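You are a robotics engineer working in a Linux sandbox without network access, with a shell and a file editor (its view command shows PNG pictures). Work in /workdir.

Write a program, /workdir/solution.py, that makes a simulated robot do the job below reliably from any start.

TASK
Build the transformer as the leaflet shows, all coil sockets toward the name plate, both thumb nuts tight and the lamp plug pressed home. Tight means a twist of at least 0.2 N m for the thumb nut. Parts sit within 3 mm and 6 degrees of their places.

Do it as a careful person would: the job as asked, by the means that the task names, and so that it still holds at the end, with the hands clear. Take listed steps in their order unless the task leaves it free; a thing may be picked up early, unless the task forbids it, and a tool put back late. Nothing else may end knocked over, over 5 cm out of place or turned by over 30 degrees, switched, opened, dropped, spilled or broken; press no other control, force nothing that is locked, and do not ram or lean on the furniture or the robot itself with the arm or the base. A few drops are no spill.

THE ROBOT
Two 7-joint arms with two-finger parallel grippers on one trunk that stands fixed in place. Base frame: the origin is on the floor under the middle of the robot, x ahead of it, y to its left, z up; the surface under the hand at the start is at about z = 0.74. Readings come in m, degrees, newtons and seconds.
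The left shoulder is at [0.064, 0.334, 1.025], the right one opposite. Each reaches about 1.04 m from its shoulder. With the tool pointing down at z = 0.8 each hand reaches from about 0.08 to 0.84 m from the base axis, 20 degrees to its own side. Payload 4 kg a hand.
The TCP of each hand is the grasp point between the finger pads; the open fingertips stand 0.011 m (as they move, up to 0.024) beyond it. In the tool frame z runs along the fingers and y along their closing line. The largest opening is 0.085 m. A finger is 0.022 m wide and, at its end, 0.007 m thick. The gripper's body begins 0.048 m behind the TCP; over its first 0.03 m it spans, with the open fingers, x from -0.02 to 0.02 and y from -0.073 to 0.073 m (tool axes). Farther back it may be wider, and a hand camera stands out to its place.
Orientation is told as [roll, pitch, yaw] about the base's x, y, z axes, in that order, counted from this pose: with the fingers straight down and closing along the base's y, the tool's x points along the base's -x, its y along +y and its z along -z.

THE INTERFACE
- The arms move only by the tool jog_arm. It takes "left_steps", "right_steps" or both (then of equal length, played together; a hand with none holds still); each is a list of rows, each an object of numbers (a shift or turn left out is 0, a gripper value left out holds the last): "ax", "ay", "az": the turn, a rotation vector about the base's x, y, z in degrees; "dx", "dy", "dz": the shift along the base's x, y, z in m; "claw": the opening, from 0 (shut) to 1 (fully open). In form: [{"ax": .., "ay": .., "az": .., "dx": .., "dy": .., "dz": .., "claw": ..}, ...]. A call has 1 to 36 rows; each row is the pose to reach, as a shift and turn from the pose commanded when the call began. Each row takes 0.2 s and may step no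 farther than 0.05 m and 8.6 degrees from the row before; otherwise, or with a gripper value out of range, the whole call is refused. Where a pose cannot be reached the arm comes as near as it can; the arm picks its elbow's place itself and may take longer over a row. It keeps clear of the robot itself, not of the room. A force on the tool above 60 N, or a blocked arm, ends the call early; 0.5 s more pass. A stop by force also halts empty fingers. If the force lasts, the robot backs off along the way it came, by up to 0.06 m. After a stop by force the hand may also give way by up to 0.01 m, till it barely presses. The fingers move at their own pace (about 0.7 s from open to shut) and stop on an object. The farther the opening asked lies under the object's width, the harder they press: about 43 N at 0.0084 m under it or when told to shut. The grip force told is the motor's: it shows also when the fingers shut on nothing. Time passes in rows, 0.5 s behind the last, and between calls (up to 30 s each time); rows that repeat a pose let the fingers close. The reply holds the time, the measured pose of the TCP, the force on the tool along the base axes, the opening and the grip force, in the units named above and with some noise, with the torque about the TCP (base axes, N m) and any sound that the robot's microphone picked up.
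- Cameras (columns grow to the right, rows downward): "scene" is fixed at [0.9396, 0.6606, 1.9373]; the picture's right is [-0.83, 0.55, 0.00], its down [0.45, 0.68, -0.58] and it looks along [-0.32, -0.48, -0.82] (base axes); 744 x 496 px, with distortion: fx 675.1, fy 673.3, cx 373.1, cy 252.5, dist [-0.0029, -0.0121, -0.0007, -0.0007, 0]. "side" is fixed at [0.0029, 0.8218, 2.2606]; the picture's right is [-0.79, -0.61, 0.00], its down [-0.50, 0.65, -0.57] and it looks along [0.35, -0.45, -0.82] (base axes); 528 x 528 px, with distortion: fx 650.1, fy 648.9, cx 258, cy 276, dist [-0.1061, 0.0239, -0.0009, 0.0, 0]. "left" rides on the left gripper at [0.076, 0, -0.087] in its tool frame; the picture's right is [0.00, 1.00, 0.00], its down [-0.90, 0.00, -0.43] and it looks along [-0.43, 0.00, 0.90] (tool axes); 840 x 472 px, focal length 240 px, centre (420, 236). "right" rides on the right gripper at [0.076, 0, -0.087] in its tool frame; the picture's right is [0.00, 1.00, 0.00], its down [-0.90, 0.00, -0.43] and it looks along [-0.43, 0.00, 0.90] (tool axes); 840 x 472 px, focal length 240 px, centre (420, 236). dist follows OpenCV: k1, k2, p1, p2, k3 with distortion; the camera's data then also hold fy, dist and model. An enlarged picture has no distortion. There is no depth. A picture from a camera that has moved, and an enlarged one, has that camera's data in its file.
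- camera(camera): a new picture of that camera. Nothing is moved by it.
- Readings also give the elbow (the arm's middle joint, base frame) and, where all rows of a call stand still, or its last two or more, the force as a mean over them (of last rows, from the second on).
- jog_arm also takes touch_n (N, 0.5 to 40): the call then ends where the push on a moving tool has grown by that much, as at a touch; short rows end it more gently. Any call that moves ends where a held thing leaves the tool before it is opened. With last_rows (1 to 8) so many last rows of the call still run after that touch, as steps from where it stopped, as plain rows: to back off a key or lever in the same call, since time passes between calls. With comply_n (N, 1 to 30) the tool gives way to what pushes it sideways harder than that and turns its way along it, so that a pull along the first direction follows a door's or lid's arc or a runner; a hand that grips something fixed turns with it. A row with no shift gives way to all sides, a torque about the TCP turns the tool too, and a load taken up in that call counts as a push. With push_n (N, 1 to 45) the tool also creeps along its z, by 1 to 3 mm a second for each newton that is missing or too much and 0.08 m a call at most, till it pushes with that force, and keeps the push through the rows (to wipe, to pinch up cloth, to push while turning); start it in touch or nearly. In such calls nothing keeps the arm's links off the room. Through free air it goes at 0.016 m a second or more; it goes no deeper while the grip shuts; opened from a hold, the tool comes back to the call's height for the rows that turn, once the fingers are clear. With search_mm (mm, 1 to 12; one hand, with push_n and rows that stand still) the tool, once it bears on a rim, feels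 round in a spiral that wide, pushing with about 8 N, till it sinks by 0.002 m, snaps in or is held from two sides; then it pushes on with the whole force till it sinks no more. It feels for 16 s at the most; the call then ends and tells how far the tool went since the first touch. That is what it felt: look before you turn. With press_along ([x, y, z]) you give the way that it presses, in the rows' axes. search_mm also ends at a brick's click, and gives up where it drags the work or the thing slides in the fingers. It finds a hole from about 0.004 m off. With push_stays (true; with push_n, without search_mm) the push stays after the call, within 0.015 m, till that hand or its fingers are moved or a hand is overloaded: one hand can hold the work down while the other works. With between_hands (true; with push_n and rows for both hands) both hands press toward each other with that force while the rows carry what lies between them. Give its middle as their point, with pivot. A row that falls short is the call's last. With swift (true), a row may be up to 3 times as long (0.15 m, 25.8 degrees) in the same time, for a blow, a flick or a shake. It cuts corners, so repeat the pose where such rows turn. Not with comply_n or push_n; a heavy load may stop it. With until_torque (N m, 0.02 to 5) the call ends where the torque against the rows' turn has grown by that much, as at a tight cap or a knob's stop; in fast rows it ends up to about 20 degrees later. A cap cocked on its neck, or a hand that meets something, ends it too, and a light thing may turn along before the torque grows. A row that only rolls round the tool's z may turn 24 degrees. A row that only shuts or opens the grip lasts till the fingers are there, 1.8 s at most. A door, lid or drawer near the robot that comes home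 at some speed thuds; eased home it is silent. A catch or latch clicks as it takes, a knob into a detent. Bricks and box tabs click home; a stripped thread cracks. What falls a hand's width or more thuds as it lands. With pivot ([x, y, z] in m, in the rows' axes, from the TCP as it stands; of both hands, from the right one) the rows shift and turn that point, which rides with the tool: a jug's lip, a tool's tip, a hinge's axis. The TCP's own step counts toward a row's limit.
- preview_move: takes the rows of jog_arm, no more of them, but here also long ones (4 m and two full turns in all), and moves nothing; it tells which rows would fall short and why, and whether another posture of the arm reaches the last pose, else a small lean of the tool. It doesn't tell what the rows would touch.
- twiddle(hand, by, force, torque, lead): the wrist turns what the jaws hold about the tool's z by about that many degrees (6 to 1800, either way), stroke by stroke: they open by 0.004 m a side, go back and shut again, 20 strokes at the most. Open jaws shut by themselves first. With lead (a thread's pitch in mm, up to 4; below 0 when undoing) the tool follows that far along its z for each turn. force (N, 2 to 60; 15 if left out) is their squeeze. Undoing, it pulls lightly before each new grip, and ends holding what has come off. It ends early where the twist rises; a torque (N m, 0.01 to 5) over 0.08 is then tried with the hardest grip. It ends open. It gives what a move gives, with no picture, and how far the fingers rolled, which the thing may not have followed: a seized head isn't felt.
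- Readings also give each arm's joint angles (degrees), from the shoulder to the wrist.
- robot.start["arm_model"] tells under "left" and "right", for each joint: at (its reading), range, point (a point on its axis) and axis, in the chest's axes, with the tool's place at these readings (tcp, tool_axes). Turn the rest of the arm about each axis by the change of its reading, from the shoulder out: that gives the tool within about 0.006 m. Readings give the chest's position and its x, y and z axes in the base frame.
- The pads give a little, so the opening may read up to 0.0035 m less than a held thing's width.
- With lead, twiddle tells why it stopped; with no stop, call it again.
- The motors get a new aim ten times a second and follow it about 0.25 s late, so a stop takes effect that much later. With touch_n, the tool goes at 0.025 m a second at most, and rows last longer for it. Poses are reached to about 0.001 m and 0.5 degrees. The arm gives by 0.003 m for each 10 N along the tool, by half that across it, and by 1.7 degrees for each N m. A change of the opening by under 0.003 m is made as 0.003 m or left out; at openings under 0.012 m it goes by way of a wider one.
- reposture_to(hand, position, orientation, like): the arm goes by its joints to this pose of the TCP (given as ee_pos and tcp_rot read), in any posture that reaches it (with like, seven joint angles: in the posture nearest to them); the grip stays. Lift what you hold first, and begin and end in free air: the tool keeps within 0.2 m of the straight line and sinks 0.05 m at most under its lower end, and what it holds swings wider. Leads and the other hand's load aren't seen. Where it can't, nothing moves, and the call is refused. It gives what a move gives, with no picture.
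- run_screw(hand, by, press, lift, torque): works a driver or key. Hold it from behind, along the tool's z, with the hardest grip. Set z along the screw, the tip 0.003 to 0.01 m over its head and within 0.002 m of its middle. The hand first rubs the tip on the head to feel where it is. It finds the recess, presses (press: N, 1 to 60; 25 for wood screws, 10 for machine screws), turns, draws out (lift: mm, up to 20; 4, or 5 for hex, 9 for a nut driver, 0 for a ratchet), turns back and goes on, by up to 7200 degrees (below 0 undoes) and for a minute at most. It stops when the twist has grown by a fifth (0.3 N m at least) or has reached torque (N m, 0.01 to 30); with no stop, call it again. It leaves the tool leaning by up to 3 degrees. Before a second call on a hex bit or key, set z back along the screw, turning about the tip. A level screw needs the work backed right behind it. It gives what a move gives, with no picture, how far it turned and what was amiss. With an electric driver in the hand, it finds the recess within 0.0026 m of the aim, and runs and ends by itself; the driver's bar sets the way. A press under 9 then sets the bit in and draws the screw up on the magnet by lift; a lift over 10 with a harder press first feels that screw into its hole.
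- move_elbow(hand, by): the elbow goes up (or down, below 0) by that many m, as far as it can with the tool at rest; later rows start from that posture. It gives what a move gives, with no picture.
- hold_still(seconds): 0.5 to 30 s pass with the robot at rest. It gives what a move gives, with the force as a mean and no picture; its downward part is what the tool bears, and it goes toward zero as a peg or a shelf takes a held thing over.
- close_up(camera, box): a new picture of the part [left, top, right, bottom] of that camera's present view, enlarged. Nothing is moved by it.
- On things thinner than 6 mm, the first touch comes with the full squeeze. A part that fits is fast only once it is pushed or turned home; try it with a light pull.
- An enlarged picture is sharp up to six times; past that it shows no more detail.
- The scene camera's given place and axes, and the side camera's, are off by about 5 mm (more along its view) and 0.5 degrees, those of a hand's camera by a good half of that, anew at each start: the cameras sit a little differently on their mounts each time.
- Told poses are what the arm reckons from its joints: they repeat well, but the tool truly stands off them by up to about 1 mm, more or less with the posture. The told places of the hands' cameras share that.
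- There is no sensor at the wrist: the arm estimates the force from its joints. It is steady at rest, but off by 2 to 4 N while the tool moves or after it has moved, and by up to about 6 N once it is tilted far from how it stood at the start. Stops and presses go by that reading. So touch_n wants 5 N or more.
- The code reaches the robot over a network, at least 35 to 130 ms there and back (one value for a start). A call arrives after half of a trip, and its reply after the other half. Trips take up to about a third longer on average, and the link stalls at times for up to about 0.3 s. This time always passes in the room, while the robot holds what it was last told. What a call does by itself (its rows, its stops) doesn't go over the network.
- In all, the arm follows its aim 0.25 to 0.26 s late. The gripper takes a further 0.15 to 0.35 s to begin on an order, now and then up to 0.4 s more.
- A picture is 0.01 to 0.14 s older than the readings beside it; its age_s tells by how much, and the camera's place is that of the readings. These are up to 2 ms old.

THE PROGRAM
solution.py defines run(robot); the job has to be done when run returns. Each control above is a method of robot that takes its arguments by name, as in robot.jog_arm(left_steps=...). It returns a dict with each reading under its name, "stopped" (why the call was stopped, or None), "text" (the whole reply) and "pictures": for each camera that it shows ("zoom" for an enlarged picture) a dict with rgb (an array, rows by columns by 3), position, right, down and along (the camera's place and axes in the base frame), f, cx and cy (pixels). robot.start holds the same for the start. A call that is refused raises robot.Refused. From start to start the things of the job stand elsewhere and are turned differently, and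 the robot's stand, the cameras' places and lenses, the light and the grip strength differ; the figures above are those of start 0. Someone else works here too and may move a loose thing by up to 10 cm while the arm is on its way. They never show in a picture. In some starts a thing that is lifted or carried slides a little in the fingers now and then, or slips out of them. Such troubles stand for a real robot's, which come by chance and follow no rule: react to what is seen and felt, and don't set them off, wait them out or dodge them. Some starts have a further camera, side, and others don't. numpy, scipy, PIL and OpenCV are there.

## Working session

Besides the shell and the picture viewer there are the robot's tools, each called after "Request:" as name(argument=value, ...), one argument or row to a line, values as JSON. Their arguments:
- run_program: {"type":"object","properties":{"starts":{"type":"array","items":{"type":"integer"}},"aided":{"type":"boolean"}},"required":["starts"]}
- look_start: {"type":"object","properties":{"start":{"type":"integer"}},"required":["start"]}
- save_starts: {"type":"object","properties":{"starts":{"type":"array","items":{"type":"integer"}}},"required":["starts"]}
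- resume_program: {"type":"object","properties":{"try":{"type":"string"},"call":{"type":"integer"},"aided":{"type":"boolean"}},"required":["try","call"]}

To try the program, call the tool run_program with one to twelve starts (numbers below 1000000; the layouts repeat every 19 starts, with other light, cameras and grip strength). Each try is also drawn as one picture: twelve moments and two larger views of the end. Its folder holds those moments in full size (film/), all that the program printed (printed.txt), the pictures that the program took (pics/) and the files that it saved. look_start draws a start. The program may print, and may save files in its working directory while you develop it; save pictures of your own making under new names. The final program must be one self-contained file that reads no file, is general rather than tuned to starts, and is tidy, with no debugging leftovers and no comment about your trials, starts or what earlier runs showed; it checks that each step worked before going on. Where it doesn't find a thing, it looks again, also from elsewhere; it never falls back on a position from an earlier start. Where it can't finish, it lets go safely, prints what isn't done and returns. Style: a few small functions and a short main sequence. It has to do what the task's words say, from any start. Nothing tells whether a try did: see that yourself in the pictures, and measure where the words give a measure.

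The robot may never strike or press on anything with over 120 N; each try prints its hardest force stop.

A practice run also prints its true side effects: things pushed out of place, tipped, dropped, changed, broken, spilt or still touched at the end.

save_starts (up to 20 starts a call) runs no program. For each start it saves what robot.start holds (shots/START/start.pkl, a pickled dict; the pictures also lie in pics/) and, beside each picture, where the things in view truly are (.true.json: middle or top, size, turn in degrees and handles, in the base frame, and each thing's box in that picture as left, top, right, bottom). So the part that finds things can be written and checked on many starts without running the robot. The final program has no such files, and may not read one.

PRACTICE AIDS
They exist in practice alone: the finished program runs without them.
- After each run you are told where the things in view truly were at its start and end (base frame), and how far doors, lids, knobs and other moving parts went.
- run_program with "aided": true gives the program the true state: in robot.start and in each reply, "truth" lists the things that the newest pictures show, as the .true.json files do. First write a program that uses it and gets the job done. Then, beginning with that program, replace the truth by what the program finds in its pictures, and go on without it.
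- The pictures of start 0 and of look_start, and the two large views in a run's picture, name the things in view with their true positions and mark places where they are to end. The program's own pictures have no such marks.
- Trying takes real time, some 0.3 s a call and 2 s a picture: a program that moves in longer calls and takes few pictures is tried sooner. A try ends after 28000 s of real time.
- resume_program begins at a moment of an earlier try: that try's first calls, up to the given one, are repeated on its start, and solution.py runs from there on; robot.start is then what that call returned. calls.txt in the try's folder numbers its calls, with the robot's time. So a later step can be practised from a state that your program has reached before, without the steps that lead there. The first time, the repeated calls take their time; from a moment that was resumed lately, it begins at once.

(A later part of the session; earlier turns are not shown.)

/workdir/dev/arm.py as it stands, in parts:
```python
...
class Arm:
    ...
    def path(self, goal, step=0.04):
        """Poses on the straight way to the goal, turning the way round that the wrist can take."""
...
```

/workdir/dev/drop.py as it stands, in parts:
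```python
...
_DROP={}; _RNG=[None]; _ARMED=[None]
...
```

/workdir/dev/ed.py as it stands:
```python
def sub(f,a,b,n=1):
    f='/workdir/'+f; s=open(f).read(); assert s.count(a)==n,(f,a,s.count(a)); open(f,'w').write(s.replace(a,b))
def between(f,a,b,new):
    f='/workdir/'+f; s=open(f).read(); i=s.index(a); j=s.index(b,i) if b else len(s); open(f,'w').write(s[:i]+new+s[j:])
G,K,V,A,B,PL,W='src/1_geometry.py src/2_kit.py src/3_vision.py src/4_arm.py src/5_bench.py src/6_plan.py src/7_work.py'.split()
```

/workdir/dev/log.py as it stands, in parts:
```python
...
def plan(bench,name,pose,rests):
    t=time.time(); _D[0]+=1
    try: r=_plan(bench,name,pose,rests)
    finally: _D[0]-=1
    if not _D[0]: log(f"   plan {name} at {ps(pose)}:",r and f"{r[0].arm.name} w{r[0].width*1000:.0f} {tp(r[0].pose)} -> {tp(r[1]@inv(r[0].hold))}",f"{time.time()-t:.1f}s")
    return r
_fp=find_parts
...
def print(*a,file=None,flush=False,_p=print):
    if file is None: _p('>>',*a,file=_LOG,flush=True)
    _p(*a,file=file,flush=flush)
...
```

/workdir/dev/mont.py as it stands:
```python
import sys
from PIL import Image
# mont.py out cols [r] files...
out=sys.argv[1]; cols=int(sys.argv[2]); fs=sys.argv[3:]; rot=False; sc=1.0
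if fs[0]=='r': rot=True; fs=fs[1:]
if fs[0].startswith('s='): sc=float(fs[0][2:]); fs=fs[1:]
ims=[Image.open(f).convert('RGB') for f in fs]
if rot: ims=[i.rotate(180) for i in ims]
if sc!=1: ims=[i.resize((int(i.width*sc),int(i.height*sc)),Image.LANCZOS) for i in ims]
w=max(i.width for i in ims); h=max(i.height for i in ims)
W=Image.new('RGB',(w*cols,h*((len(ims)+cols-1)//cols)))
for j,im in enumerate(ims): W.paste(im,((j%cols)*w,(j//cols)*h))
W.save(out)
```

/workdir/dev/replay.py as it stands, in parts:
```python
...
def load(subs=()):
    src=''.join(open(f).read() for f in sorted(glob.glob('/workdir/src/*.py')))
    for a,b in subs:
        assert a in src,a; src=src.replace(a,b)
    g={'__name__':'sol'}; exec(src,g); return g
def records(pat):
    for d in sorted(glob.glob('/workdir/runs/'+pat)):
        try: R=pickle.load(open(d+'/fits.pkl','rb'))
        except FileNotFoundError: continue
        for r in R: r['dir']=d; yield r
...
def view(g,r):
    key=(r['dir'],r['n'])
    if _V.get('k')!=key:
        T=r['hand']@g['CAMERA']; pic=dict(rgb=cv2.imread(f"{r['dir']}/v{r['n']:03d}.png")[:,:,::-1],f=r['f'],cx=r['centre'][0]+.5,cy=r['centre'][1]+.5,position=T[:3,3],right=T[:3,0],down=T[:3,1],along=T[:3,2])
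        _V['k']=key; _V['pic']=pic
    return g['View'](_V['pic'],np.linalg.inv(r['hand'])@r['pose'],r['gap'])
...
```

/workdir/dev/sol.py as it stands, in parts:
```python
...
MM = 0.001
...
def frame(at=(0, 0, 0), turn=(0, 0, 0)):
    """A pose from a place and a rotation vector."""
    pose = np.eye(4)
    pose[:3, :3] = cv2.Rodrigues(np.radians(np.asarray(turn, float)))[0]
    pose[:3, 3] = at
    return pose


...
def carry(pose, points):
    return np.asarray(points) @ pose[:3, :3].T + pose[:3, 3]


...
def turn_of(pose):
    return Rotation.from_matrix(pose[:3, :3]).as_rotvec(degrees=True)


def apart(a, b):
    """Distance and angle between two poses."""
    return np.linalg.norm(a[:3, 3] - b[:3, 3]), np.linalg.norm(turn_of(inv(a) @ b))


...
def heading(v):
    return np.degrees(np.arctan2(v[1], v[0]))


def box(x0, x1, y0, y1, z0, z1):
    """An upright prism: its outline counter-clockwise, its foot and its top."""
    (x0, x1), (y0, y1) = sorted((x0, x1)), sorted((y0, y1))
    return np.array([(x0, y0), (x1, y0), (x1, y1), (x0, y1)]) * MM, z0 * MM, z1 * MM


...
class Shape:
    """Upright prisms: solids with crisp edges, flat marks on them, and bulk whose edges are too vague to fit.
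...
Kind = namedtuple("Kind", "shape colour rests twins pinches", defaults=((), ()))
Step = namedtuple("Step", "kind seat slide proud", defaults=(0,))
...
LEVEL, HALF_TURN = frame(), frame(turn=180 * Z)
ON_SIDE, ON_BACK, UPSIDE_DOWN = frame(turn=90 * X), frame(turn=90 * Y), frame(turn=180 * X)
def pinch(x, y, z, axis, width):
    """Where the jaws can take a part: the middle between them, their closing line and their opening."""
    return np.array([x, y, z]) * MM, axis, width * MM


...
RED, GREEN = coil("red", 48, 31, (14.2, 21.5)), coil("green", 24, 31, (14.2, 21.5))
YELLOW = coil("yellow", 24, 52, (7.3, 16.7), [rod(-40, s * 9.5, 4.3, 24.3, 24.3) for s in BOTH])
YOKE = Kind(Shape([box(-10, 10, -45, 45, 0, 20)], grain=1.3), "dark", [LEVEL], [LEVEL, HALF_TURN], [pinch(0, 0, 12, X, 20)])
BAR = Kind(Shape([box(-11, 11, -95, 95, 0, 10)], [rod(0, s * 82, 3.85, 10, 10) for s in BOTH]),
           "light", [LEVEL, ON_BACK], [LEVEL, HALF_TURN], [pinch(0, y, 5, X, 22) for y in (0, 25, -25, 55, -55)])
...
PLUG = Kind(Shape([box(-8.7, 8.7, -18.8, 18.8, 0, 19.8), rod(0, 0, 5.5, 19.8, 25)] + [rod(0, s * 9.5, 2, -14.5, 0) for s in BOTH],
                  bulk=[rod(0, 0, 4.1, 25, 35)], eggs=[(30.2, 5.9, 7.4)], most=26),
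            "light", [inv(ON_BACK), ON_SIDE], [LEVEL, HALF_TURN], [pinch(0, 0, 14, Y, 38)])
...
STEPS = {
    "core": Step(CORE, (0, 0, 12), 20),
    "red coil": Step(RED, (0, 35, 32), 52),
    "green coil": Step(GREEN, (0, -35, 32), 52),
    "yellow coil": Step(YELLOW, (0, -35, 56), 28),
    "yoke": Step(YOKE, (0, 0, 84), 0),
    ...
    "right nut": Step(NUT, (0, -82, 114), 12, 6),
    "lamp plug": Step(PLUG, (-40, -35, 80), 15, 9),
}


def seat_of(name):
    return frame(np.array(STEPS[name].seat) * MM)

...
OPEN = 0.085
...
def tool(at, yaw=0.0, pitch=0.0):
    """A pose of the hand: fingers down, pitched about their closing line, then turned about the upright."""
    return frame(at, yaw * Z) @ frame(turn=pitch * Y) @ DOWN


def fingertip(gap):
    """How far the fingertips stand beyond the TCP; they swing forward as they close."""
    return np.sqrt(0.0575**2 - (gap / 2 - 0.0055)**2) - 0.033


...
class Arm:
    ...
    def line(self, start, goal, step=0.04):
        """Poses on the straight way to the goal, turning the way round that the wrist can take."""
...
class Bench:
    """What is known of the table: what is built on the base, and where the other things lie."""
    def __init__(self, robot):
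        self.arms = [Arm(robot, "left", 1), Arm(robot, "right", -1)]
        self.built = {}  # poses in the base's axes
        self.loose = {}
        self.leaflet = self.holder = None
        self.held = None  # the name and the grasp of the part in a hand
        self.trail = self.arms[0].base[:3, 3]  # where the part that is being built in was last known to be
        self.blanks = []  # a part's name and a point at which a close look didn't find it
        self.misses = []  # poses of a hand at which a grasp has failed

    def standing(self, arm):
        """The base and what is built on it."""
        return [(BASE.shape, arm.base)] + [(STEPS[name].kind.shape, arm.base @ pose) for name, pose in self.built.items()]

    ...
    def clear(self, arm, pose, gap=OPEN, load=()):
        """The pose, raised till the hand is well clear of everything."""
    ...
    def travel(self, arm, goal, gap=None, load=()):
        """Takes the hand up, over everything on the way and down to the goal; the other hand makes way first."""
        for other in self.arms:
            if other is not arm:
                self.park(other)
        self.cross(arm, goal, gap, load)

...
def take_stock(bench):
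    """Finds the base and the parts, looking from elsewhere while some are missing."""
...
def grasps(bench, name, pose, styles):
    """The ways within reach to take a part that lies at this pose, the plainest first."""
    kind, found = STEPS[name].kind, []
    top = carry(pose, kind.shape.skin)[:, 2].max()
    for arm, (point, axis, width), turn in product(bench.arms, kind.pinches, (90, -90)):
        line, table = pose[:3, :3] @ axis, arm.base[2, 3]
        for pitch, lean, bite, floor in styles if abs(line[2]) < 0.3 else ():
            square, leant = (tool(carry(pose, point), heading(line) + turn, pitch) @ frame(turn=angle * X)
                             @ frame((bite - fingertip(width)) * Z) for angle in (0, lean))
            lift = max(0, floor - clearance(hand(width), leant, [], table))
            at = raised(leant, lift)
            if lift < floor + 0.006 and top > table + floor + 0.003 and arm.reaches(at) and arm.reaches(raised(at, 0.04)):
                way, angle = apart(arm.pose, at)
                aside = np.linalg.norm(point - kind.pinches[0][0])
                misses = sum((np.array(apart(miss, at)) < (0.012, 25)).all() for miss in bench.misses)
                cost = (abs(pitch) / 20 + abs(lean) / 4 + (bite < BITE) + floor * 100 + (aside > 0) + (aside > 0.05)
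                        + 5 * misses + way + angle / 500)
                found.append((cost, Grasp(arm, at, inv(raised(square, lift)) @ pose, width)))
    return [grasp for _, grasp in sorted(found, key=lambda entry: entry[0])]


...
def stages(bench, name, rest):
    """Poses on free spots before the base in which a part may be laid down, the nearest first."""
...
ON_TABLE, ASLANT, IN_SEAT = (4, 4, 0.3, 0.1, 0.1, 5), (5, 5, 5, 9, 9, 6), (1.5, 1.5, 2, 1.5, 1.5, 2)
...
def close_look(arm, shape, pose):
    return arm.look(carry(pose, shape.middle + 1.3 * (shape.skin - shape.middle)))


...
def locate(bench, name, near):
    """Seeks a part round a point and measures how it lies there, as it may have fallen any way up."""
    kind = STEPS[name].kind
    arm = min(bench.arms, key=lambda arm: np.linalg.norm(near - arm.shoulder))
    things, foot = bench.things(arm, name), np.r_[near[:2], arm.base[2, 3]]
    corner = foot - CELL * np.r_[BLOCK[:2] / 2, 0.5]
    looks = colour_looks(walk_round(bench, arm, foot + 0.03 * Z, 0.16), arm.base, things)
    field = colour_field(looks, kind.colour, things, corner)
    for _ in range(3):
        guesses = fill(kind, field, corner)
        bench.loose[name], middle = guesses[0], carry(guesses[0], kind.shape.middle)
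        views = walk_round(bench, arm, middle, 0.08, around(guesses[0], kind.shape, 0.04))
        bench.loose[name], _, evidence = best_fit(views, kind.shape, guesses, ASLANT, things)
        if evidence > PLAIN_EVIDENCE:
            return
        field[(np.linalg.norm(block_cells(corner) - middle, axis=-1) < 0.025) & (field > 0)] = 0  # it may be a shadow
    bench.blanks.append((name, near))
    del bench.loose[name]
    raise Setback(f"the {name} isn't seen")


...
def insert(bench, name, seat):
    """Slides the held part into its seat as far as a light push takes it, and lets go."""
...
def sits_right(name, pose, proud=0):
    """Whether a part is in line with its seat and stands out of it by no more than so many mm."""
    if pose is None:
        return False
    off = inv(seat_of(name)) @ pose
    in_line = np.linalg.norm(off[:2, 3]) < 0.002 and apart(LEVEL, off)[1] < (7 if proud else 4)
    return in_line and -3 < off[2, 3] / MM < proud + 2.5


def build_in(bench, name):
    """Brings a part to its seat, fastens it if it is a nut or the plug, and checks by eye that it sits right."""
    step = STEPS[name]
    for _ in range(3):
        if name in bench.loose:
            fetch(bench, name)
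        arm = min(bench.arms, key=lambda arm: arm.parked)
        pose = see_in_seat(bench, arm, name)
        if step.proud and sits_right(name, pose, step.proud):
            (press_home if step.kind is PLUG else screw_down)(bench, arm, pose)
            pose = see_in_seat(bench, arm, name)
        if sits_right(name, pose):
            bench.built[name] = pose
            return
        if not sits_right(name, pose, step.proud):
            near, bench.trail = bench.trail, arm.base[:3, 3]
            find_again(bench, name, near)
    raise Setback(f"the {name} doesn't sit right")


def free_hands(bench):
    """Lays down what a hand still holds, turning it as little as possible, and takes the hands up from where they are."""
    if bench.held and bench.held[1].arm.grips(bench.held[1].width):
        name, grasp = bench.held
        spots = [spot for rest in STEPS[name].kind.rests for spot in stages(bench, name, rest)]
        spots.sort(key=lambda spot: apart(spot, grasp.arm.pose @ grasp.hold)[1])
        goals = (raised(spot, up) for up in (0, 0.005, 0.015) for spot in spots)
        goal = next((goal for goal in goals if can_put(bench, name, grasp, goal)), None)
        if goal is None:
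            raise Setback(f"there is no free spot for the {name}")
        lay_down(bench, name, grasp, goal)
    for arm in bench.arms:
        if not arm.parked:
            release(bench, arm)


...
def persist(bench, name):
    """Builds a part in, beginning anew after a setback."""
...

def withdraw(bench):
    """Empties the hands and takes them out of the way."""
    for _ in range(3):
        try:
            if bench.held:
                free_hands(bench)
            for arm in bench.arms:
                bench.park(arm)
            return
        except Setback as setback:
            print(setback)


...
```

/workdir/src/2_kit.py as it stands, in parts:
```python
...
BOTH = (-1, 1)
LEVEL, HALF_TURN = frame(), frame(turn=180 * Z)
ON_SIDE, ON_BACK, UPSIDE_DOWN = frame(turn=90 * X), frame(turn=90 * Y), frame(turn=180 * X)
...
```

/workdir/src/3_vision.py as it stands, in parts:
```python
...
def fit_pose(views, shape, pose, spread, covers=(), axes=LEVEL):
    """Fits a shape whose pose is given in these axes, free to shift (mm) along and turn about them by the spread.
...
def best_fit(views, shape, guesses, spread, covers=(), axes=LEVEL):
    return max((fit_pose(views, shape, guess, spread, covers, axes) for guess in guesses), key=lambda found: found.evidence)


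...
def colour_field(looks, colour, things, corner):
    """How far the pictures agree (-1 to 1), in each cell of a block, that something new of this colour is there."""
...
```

View /tmp/m.png

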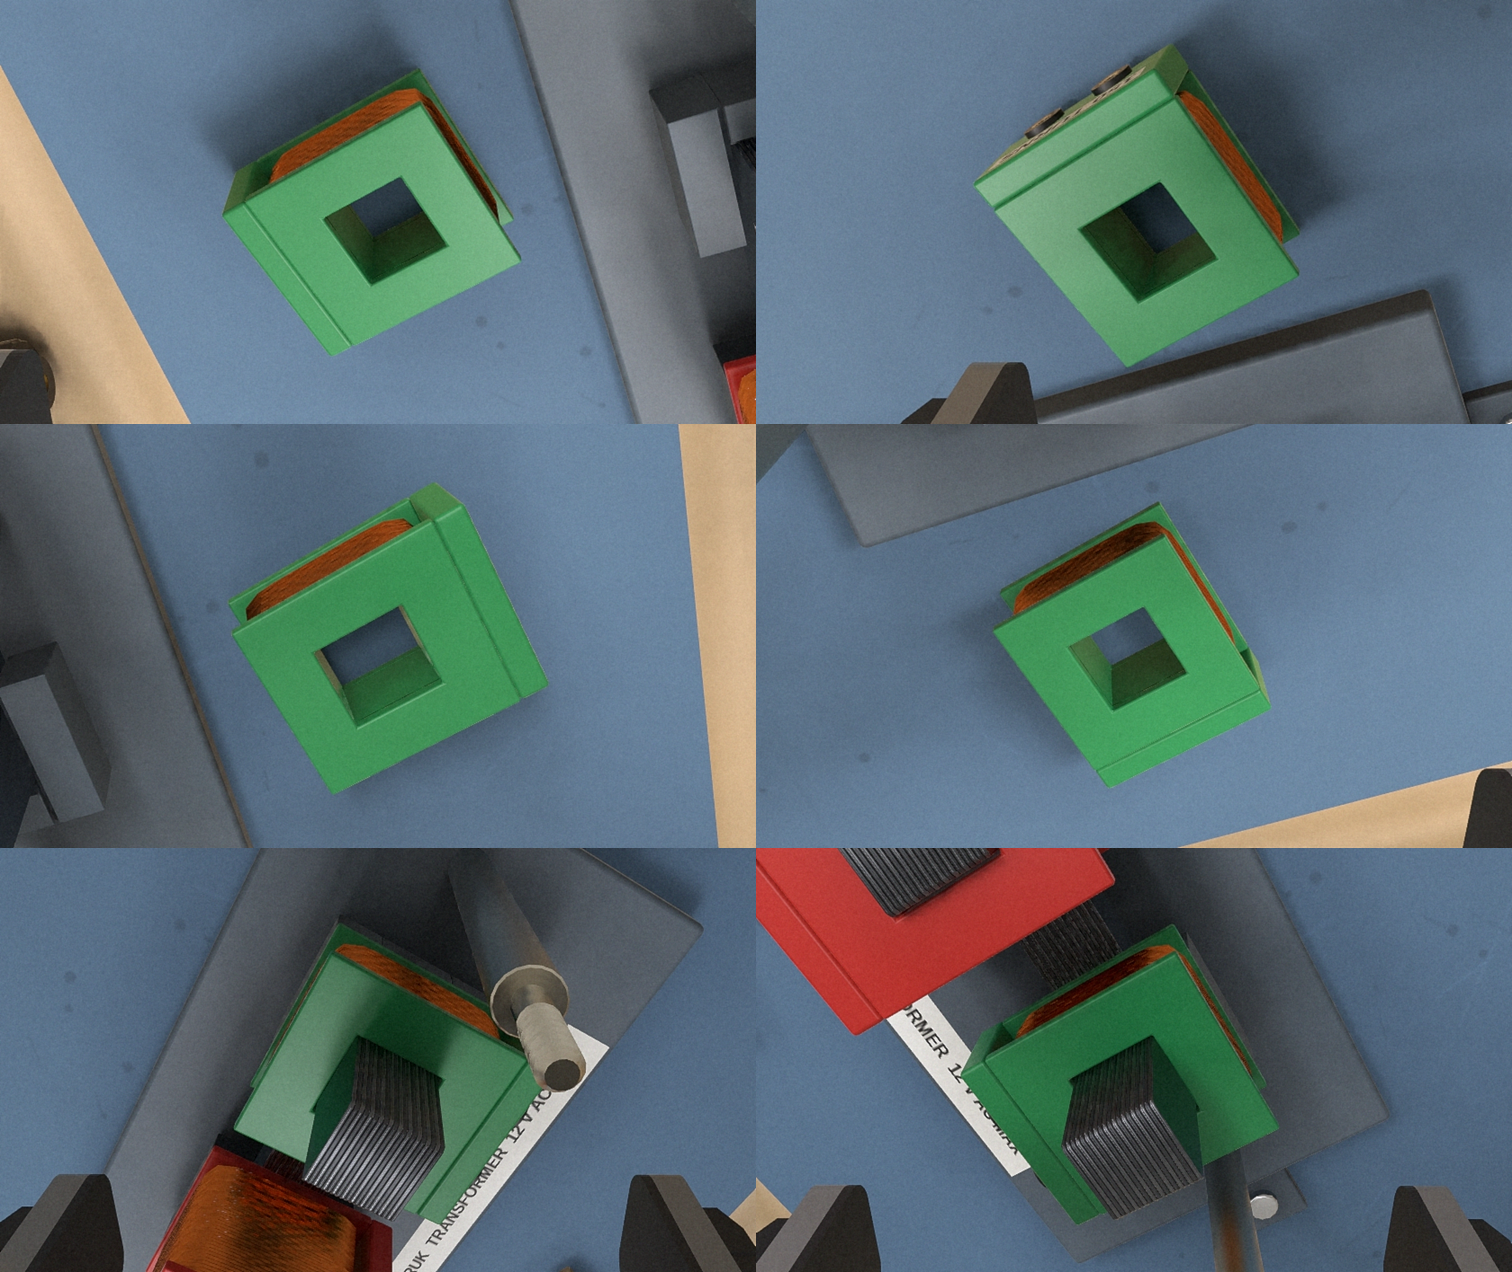

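```bash
cd /workdir; cp -r src backup/src_028; cat > dev/e18.py <<'EOF'
from ed import *
sub(K,'''YOKE = Kind(Shape([box(-10, 10, -45, 45, 0, 20)], grain=1.3), "dark", [LEVEL], [LEVEL, HALF_TURN], [pinch(0, 0, 12, X, 20)])
''','''YOKE = Kind(Shape([box(-10, 10, -45, 45, 0, 20)], grain=1.3), "dark", [LEVEL, ON_SIDE, ON_BACK], [LEVEL, HALF_TURN],
            [pinch(0, 0, 12, X, 20), pinch(0, 0, 10, Z, 20)])
LAMINATIONS = Shape([box(-10, 10, -45, 45, 0, 20)], [box(-x, x, -40, 40, z, z) for x in (3, 6) for z in (0, 20)])
''')
sub(K,'''    "lamp plug": Step(PLUG, (-40, -35, 80), 15, 9),
}
''','''    "lamp plug": Step(PLUG, (-40, -35, 80), 15, 9),
}
# Turns that leave a part's outline as it is but put it in wrongly, and the shapes whose marks give them away.
MISTAKES = {"red coil": (UPSIDE_DOWN, RED.shape), "green coil": (UPSIDE_DOWN, GREEN.shape),
            "yellow coil": (UPSIDE_DOWN, YELLOW.shape), "yoke": (ON_BACK, LAMINATIONS)}
''')
sub(V,'''    return max((fit_pose(views, shape, guess, spread, covers, axes) for guess in guesses), key=lambda found: found.evidence)
''','''    """The fit with the most evidence; of several that are about as good, the earliest."""
    fits = [fit_pose(views, shape, guess, spread, covers, axes) for guess in guesses]
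    return next(found for found in fits if found.evidence > max(other.evidence for other in fits) - 3)
''')
sub(B,'''        self.misses = []  # poses of a hand at which a grasp has failed
''','''        self.misses = []  # poses of a hand at which a grasp has failed
        self.fallen = set()  # the parts that may have tumbled
''')
sub(PL,'''            square, leant = (tool(carry(pose, point), heading(line) + turn, pitch) @ frame(turn=angle * X)
                             @ frame((bite - fingertip(width)) * Z) for angle in (0, lean))
''','''            jaws = frame(carry(pose, point), heading(line) * Z) @ frame(turn=-np.degrees(np.arcsin(line[2])) * Y)
            square, leant = (jaws @ tool(0 * Z, turn, pitch) @ frame(turn=angle * X) @ frame((bite - fingertip(width)) * Z)
                             for angle in (0, lean))
''')
sub(W,'''    field = colour_field(looks, kind.colour, things, corner)
''','''    field = colour_field(looks, kind.colour, things, corner)
    bench.fallen.add(name)
''')
sub(W,'''        bench.loose[name], _, evidence = best_fit(views, kind.shape, guesses, ASLANT, things)
''','''        upright_first = sorted(guesses, key=lambda guess: -guess[2, 2])
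        bench.loose[name], _, evidence = best_fit(views, kind.shape, upright_first, ASLANT, things)
''')
sub(W,'''    """Whether a part is in line with its seat and stands out of it by no more than so many mm."""''',
'''    """Whether a part is in line with its seat and stands out of it by not much more than so many mm."""''')
sub(W,'''    return in_line and -3 < off[2, 3] / MM < proud + 2.5
''','''    return in_line and -3 < off[2, 3] / MM < max(2.5, 1.5 * proud)


def turned_over(bench, arm, name, pose):
    """Whether a look from the front shows that a seated part lies the wrong way up; it then counts as loose."""
    if name not in bench.fallen or name not in MISTAKES:
        return False
    turn, shape = MISTAKES[name]
    bench.travel(arm, bench.clear(arm, tool(carry(pose, shape.middle) + (-0.08, 0, 0.06), 20 * arm.side)), OPEN)
    guesses = [pose, pose @ frame(shape.middle) @ turn @ frame(-shape.middle)]
    found = best_fit([close_look(arm, shape, pose)], shape, guesses, IN_SEAT, bench.standing(arm))
    if found.pose[2, 2] < 0.5:
        bench.loose[name] = found.pose
    return name in bench.loose
''')
sub(W,'''        if sits_right(name, pose):
            bench.built[name] = pose
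''','''        if sits_right(name, pose) and not turned_over(bench, arm, name, arm.base @ pose):
            bench.built[name] = pose
''')
sub(W,'''        spots = [spot for rest in STEPS[name].kind.rests for spot in stages(bench, name, rest)]
        spots.sort(key=lambda spot: apart(spot, grasp.arm.pose @ grasp.hold)[1])
''','''        as_held = frame(turn=turn_of(grasp.arm.pose @ grasp.hold))
        spots = [spot for rest in STEPS[name].kind.rests for spot in stages(bench, name, rest)]
        spots = sorted(spots, key=lambda spot: apart(spot, as_held)[1]) + stages(bench, name, as_held)
''')
sub(W,'''    withdraw(bench)
''','''    finally:
        withdraw(bench)
''')
EOF
cd dev && python3 e18.py && cd .. && cat > dev/yk.py <<'EOF'
from replay import *
g=load(); frame=g['frame']; S=g['LAMINATIONS']; seen=set()
for r in records(sys.argv[1]):
    if r['shape']!='YOKE' or len(r['more'])!=1 or (r['dir'],r['n']) in seen: continue
    seen.add((r['dir'],r['n']))
    if r['result'][2]<60: continue
    pose=r['result'][0]; out=[]
    for q in [r]+[dict(m,dir=r['dir']) for m in r['more']]:
        v=view(g,q)
        e=[g['fit_pose']([v],S,p,g['IN_SEAT'],[(shape(g,n),c) for n,c in r['covers']]).evidence for p in (pose,pose@frame(S.middle)@g['ON_BACK']@frame(-S.middle))]
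        out.append(f"f{q['f']:.0f} {e[0]:.0f}/{e[1]:.0f}")
    print(r['dir'][-11:],r['n'],*out,flush=True)
EOF
cd dev; python3 yk.py '028_*' 2>&1 | head -40
```

```text
028_start58 466 f756 83/72 f751 73/59
028_start58 502 f754 84/70 f752 73/58
028_start58 544 f752 85/71 f752 72/64
028_start58 581 f734 89/75 f732 75/58
028_start58 627 f752 77/76 f754 74/61
028_start81 376 f727 76/70 f726 72/59
028_start81 426 f714 81/77 f714 86/85
028_start83 184 f742 75/77 f746 70/60
028_start83 234 f742 70/61 f742 77/79
028_start84 386 f745 82/76 f742 75/69
028_start85 472 f754 75/69 f752 57/42
028_start86 454 f737 26/51 f737 9/42
028_start87 391 f742 75/72 f745 69/58
028_start88 381 f723 78/80 f723 74/73
028_start88 435 f723 85/66 f726 76/79
028_start88 504 f718 76/64 f726 77/79
028_start88 555 f723 73/69 f726 76/77
028_start89 251 f746 82/79 f742 69/59
028_start89 298 f737 69/62 f737 82/77
028_start90 407 f723 77/66 f723 74/80
```

```bash
cd /workdir; ls runs/028_start86/v45*.png runs/028_start88/v38*.png; python3 dev/mont.py /tmp/m.png 2 s=0.9 runs/028_start88/v381.png runs/028_start88/v384.png runs/028_start86/v454.png runs/028_start86/v457.png
```

```text
runs/028_start86/v454.png
runs/028_start86/v457.png
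runs/028_start86/v459.png
runs/028_start88/v381.png
runs/028_start88/v384.png
runs/028_start88/v386.png
```

View /tmp/m.png

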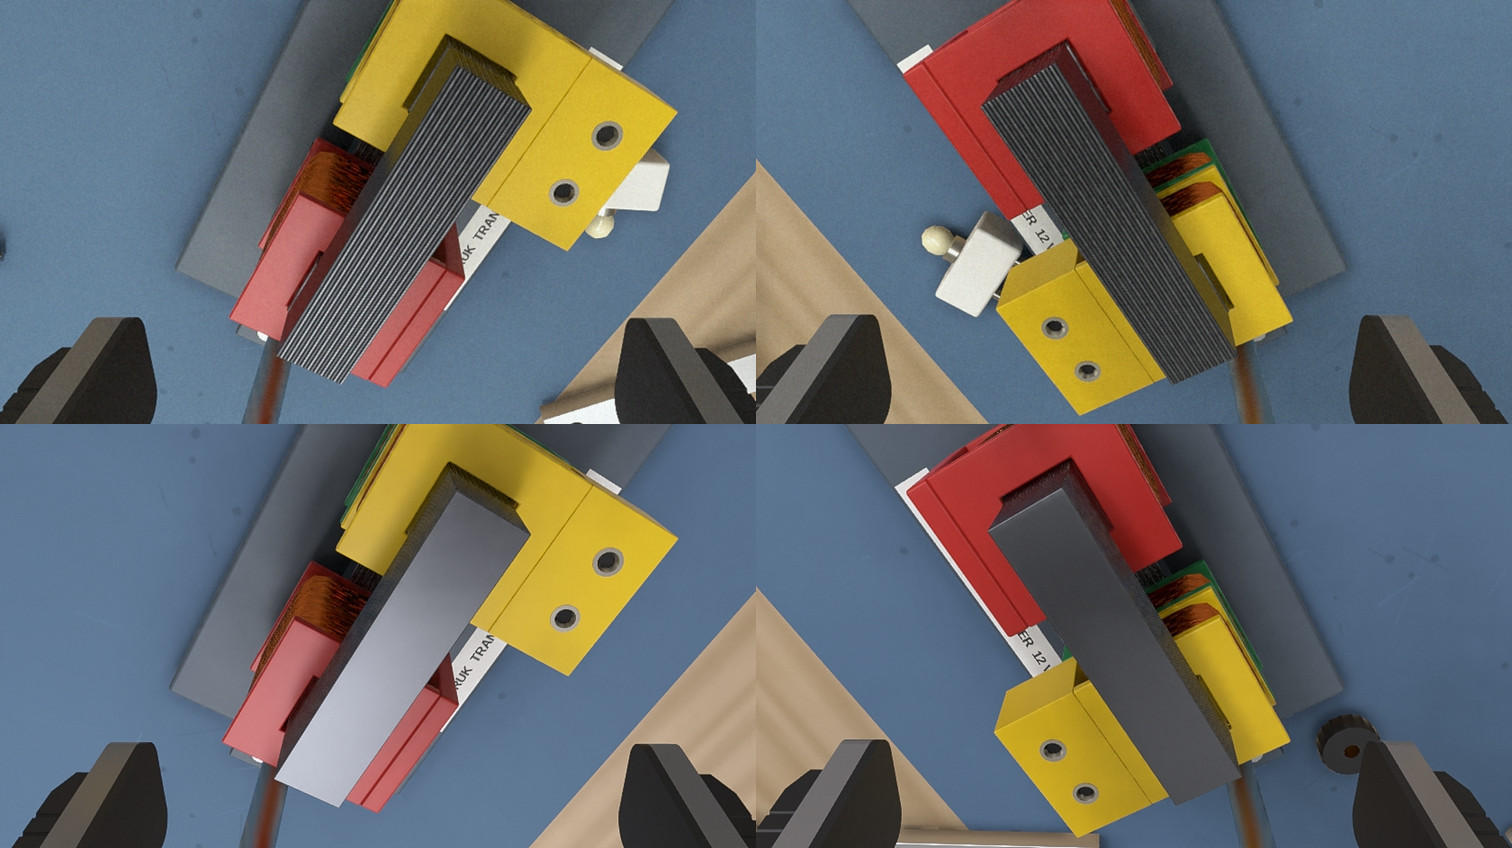

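```bash
cd /workdir; cat > dev/e19.py <<'EOF'
from ed import *
sub(K,'''LAMINATIONS = Shape([box(-10, 10, -45, 45, 0, 20)], [box(-x, x, -40, 40, z, z) for x in (3, 6) for z in (0, 20)])
''','''LAMINATIONS = Shape([box(-10, 10, -45, 45, 0, 20)],
                    [(np.array([(s * 4, -40), (s * 4, 40)]) * MM, z, z) for s in BOTH for z in (0, 20 * MM)])
''')
EOF
cd dev; python3 e19.py; cd ..; cat > dev/five.py <<'EOF'

_P=1; _SEED=4; _DROP['core']=1
def run(robot):
    bench = Bench(robot)
    try:
        take_stock(bench)
        for name in list(STEPS)[:5]:
            persist(bench, name)
    except Setback as setback:
        print(f"{setback}; not done")
    withdraw(bench)
EOF
sed -i 's/LEVEL, HALF_TURN = frame/LEVEL, HALF_TURN = frame/' src/2_kit.py; dev/build.sh log drop five; python3 - <<'EOF'
import sys; sys.path.insert(0,'/workdir/dev')
from replay import *
g=load(); print(len(g['LAMINATIONS'].points))
EOF
```

```text
296
```

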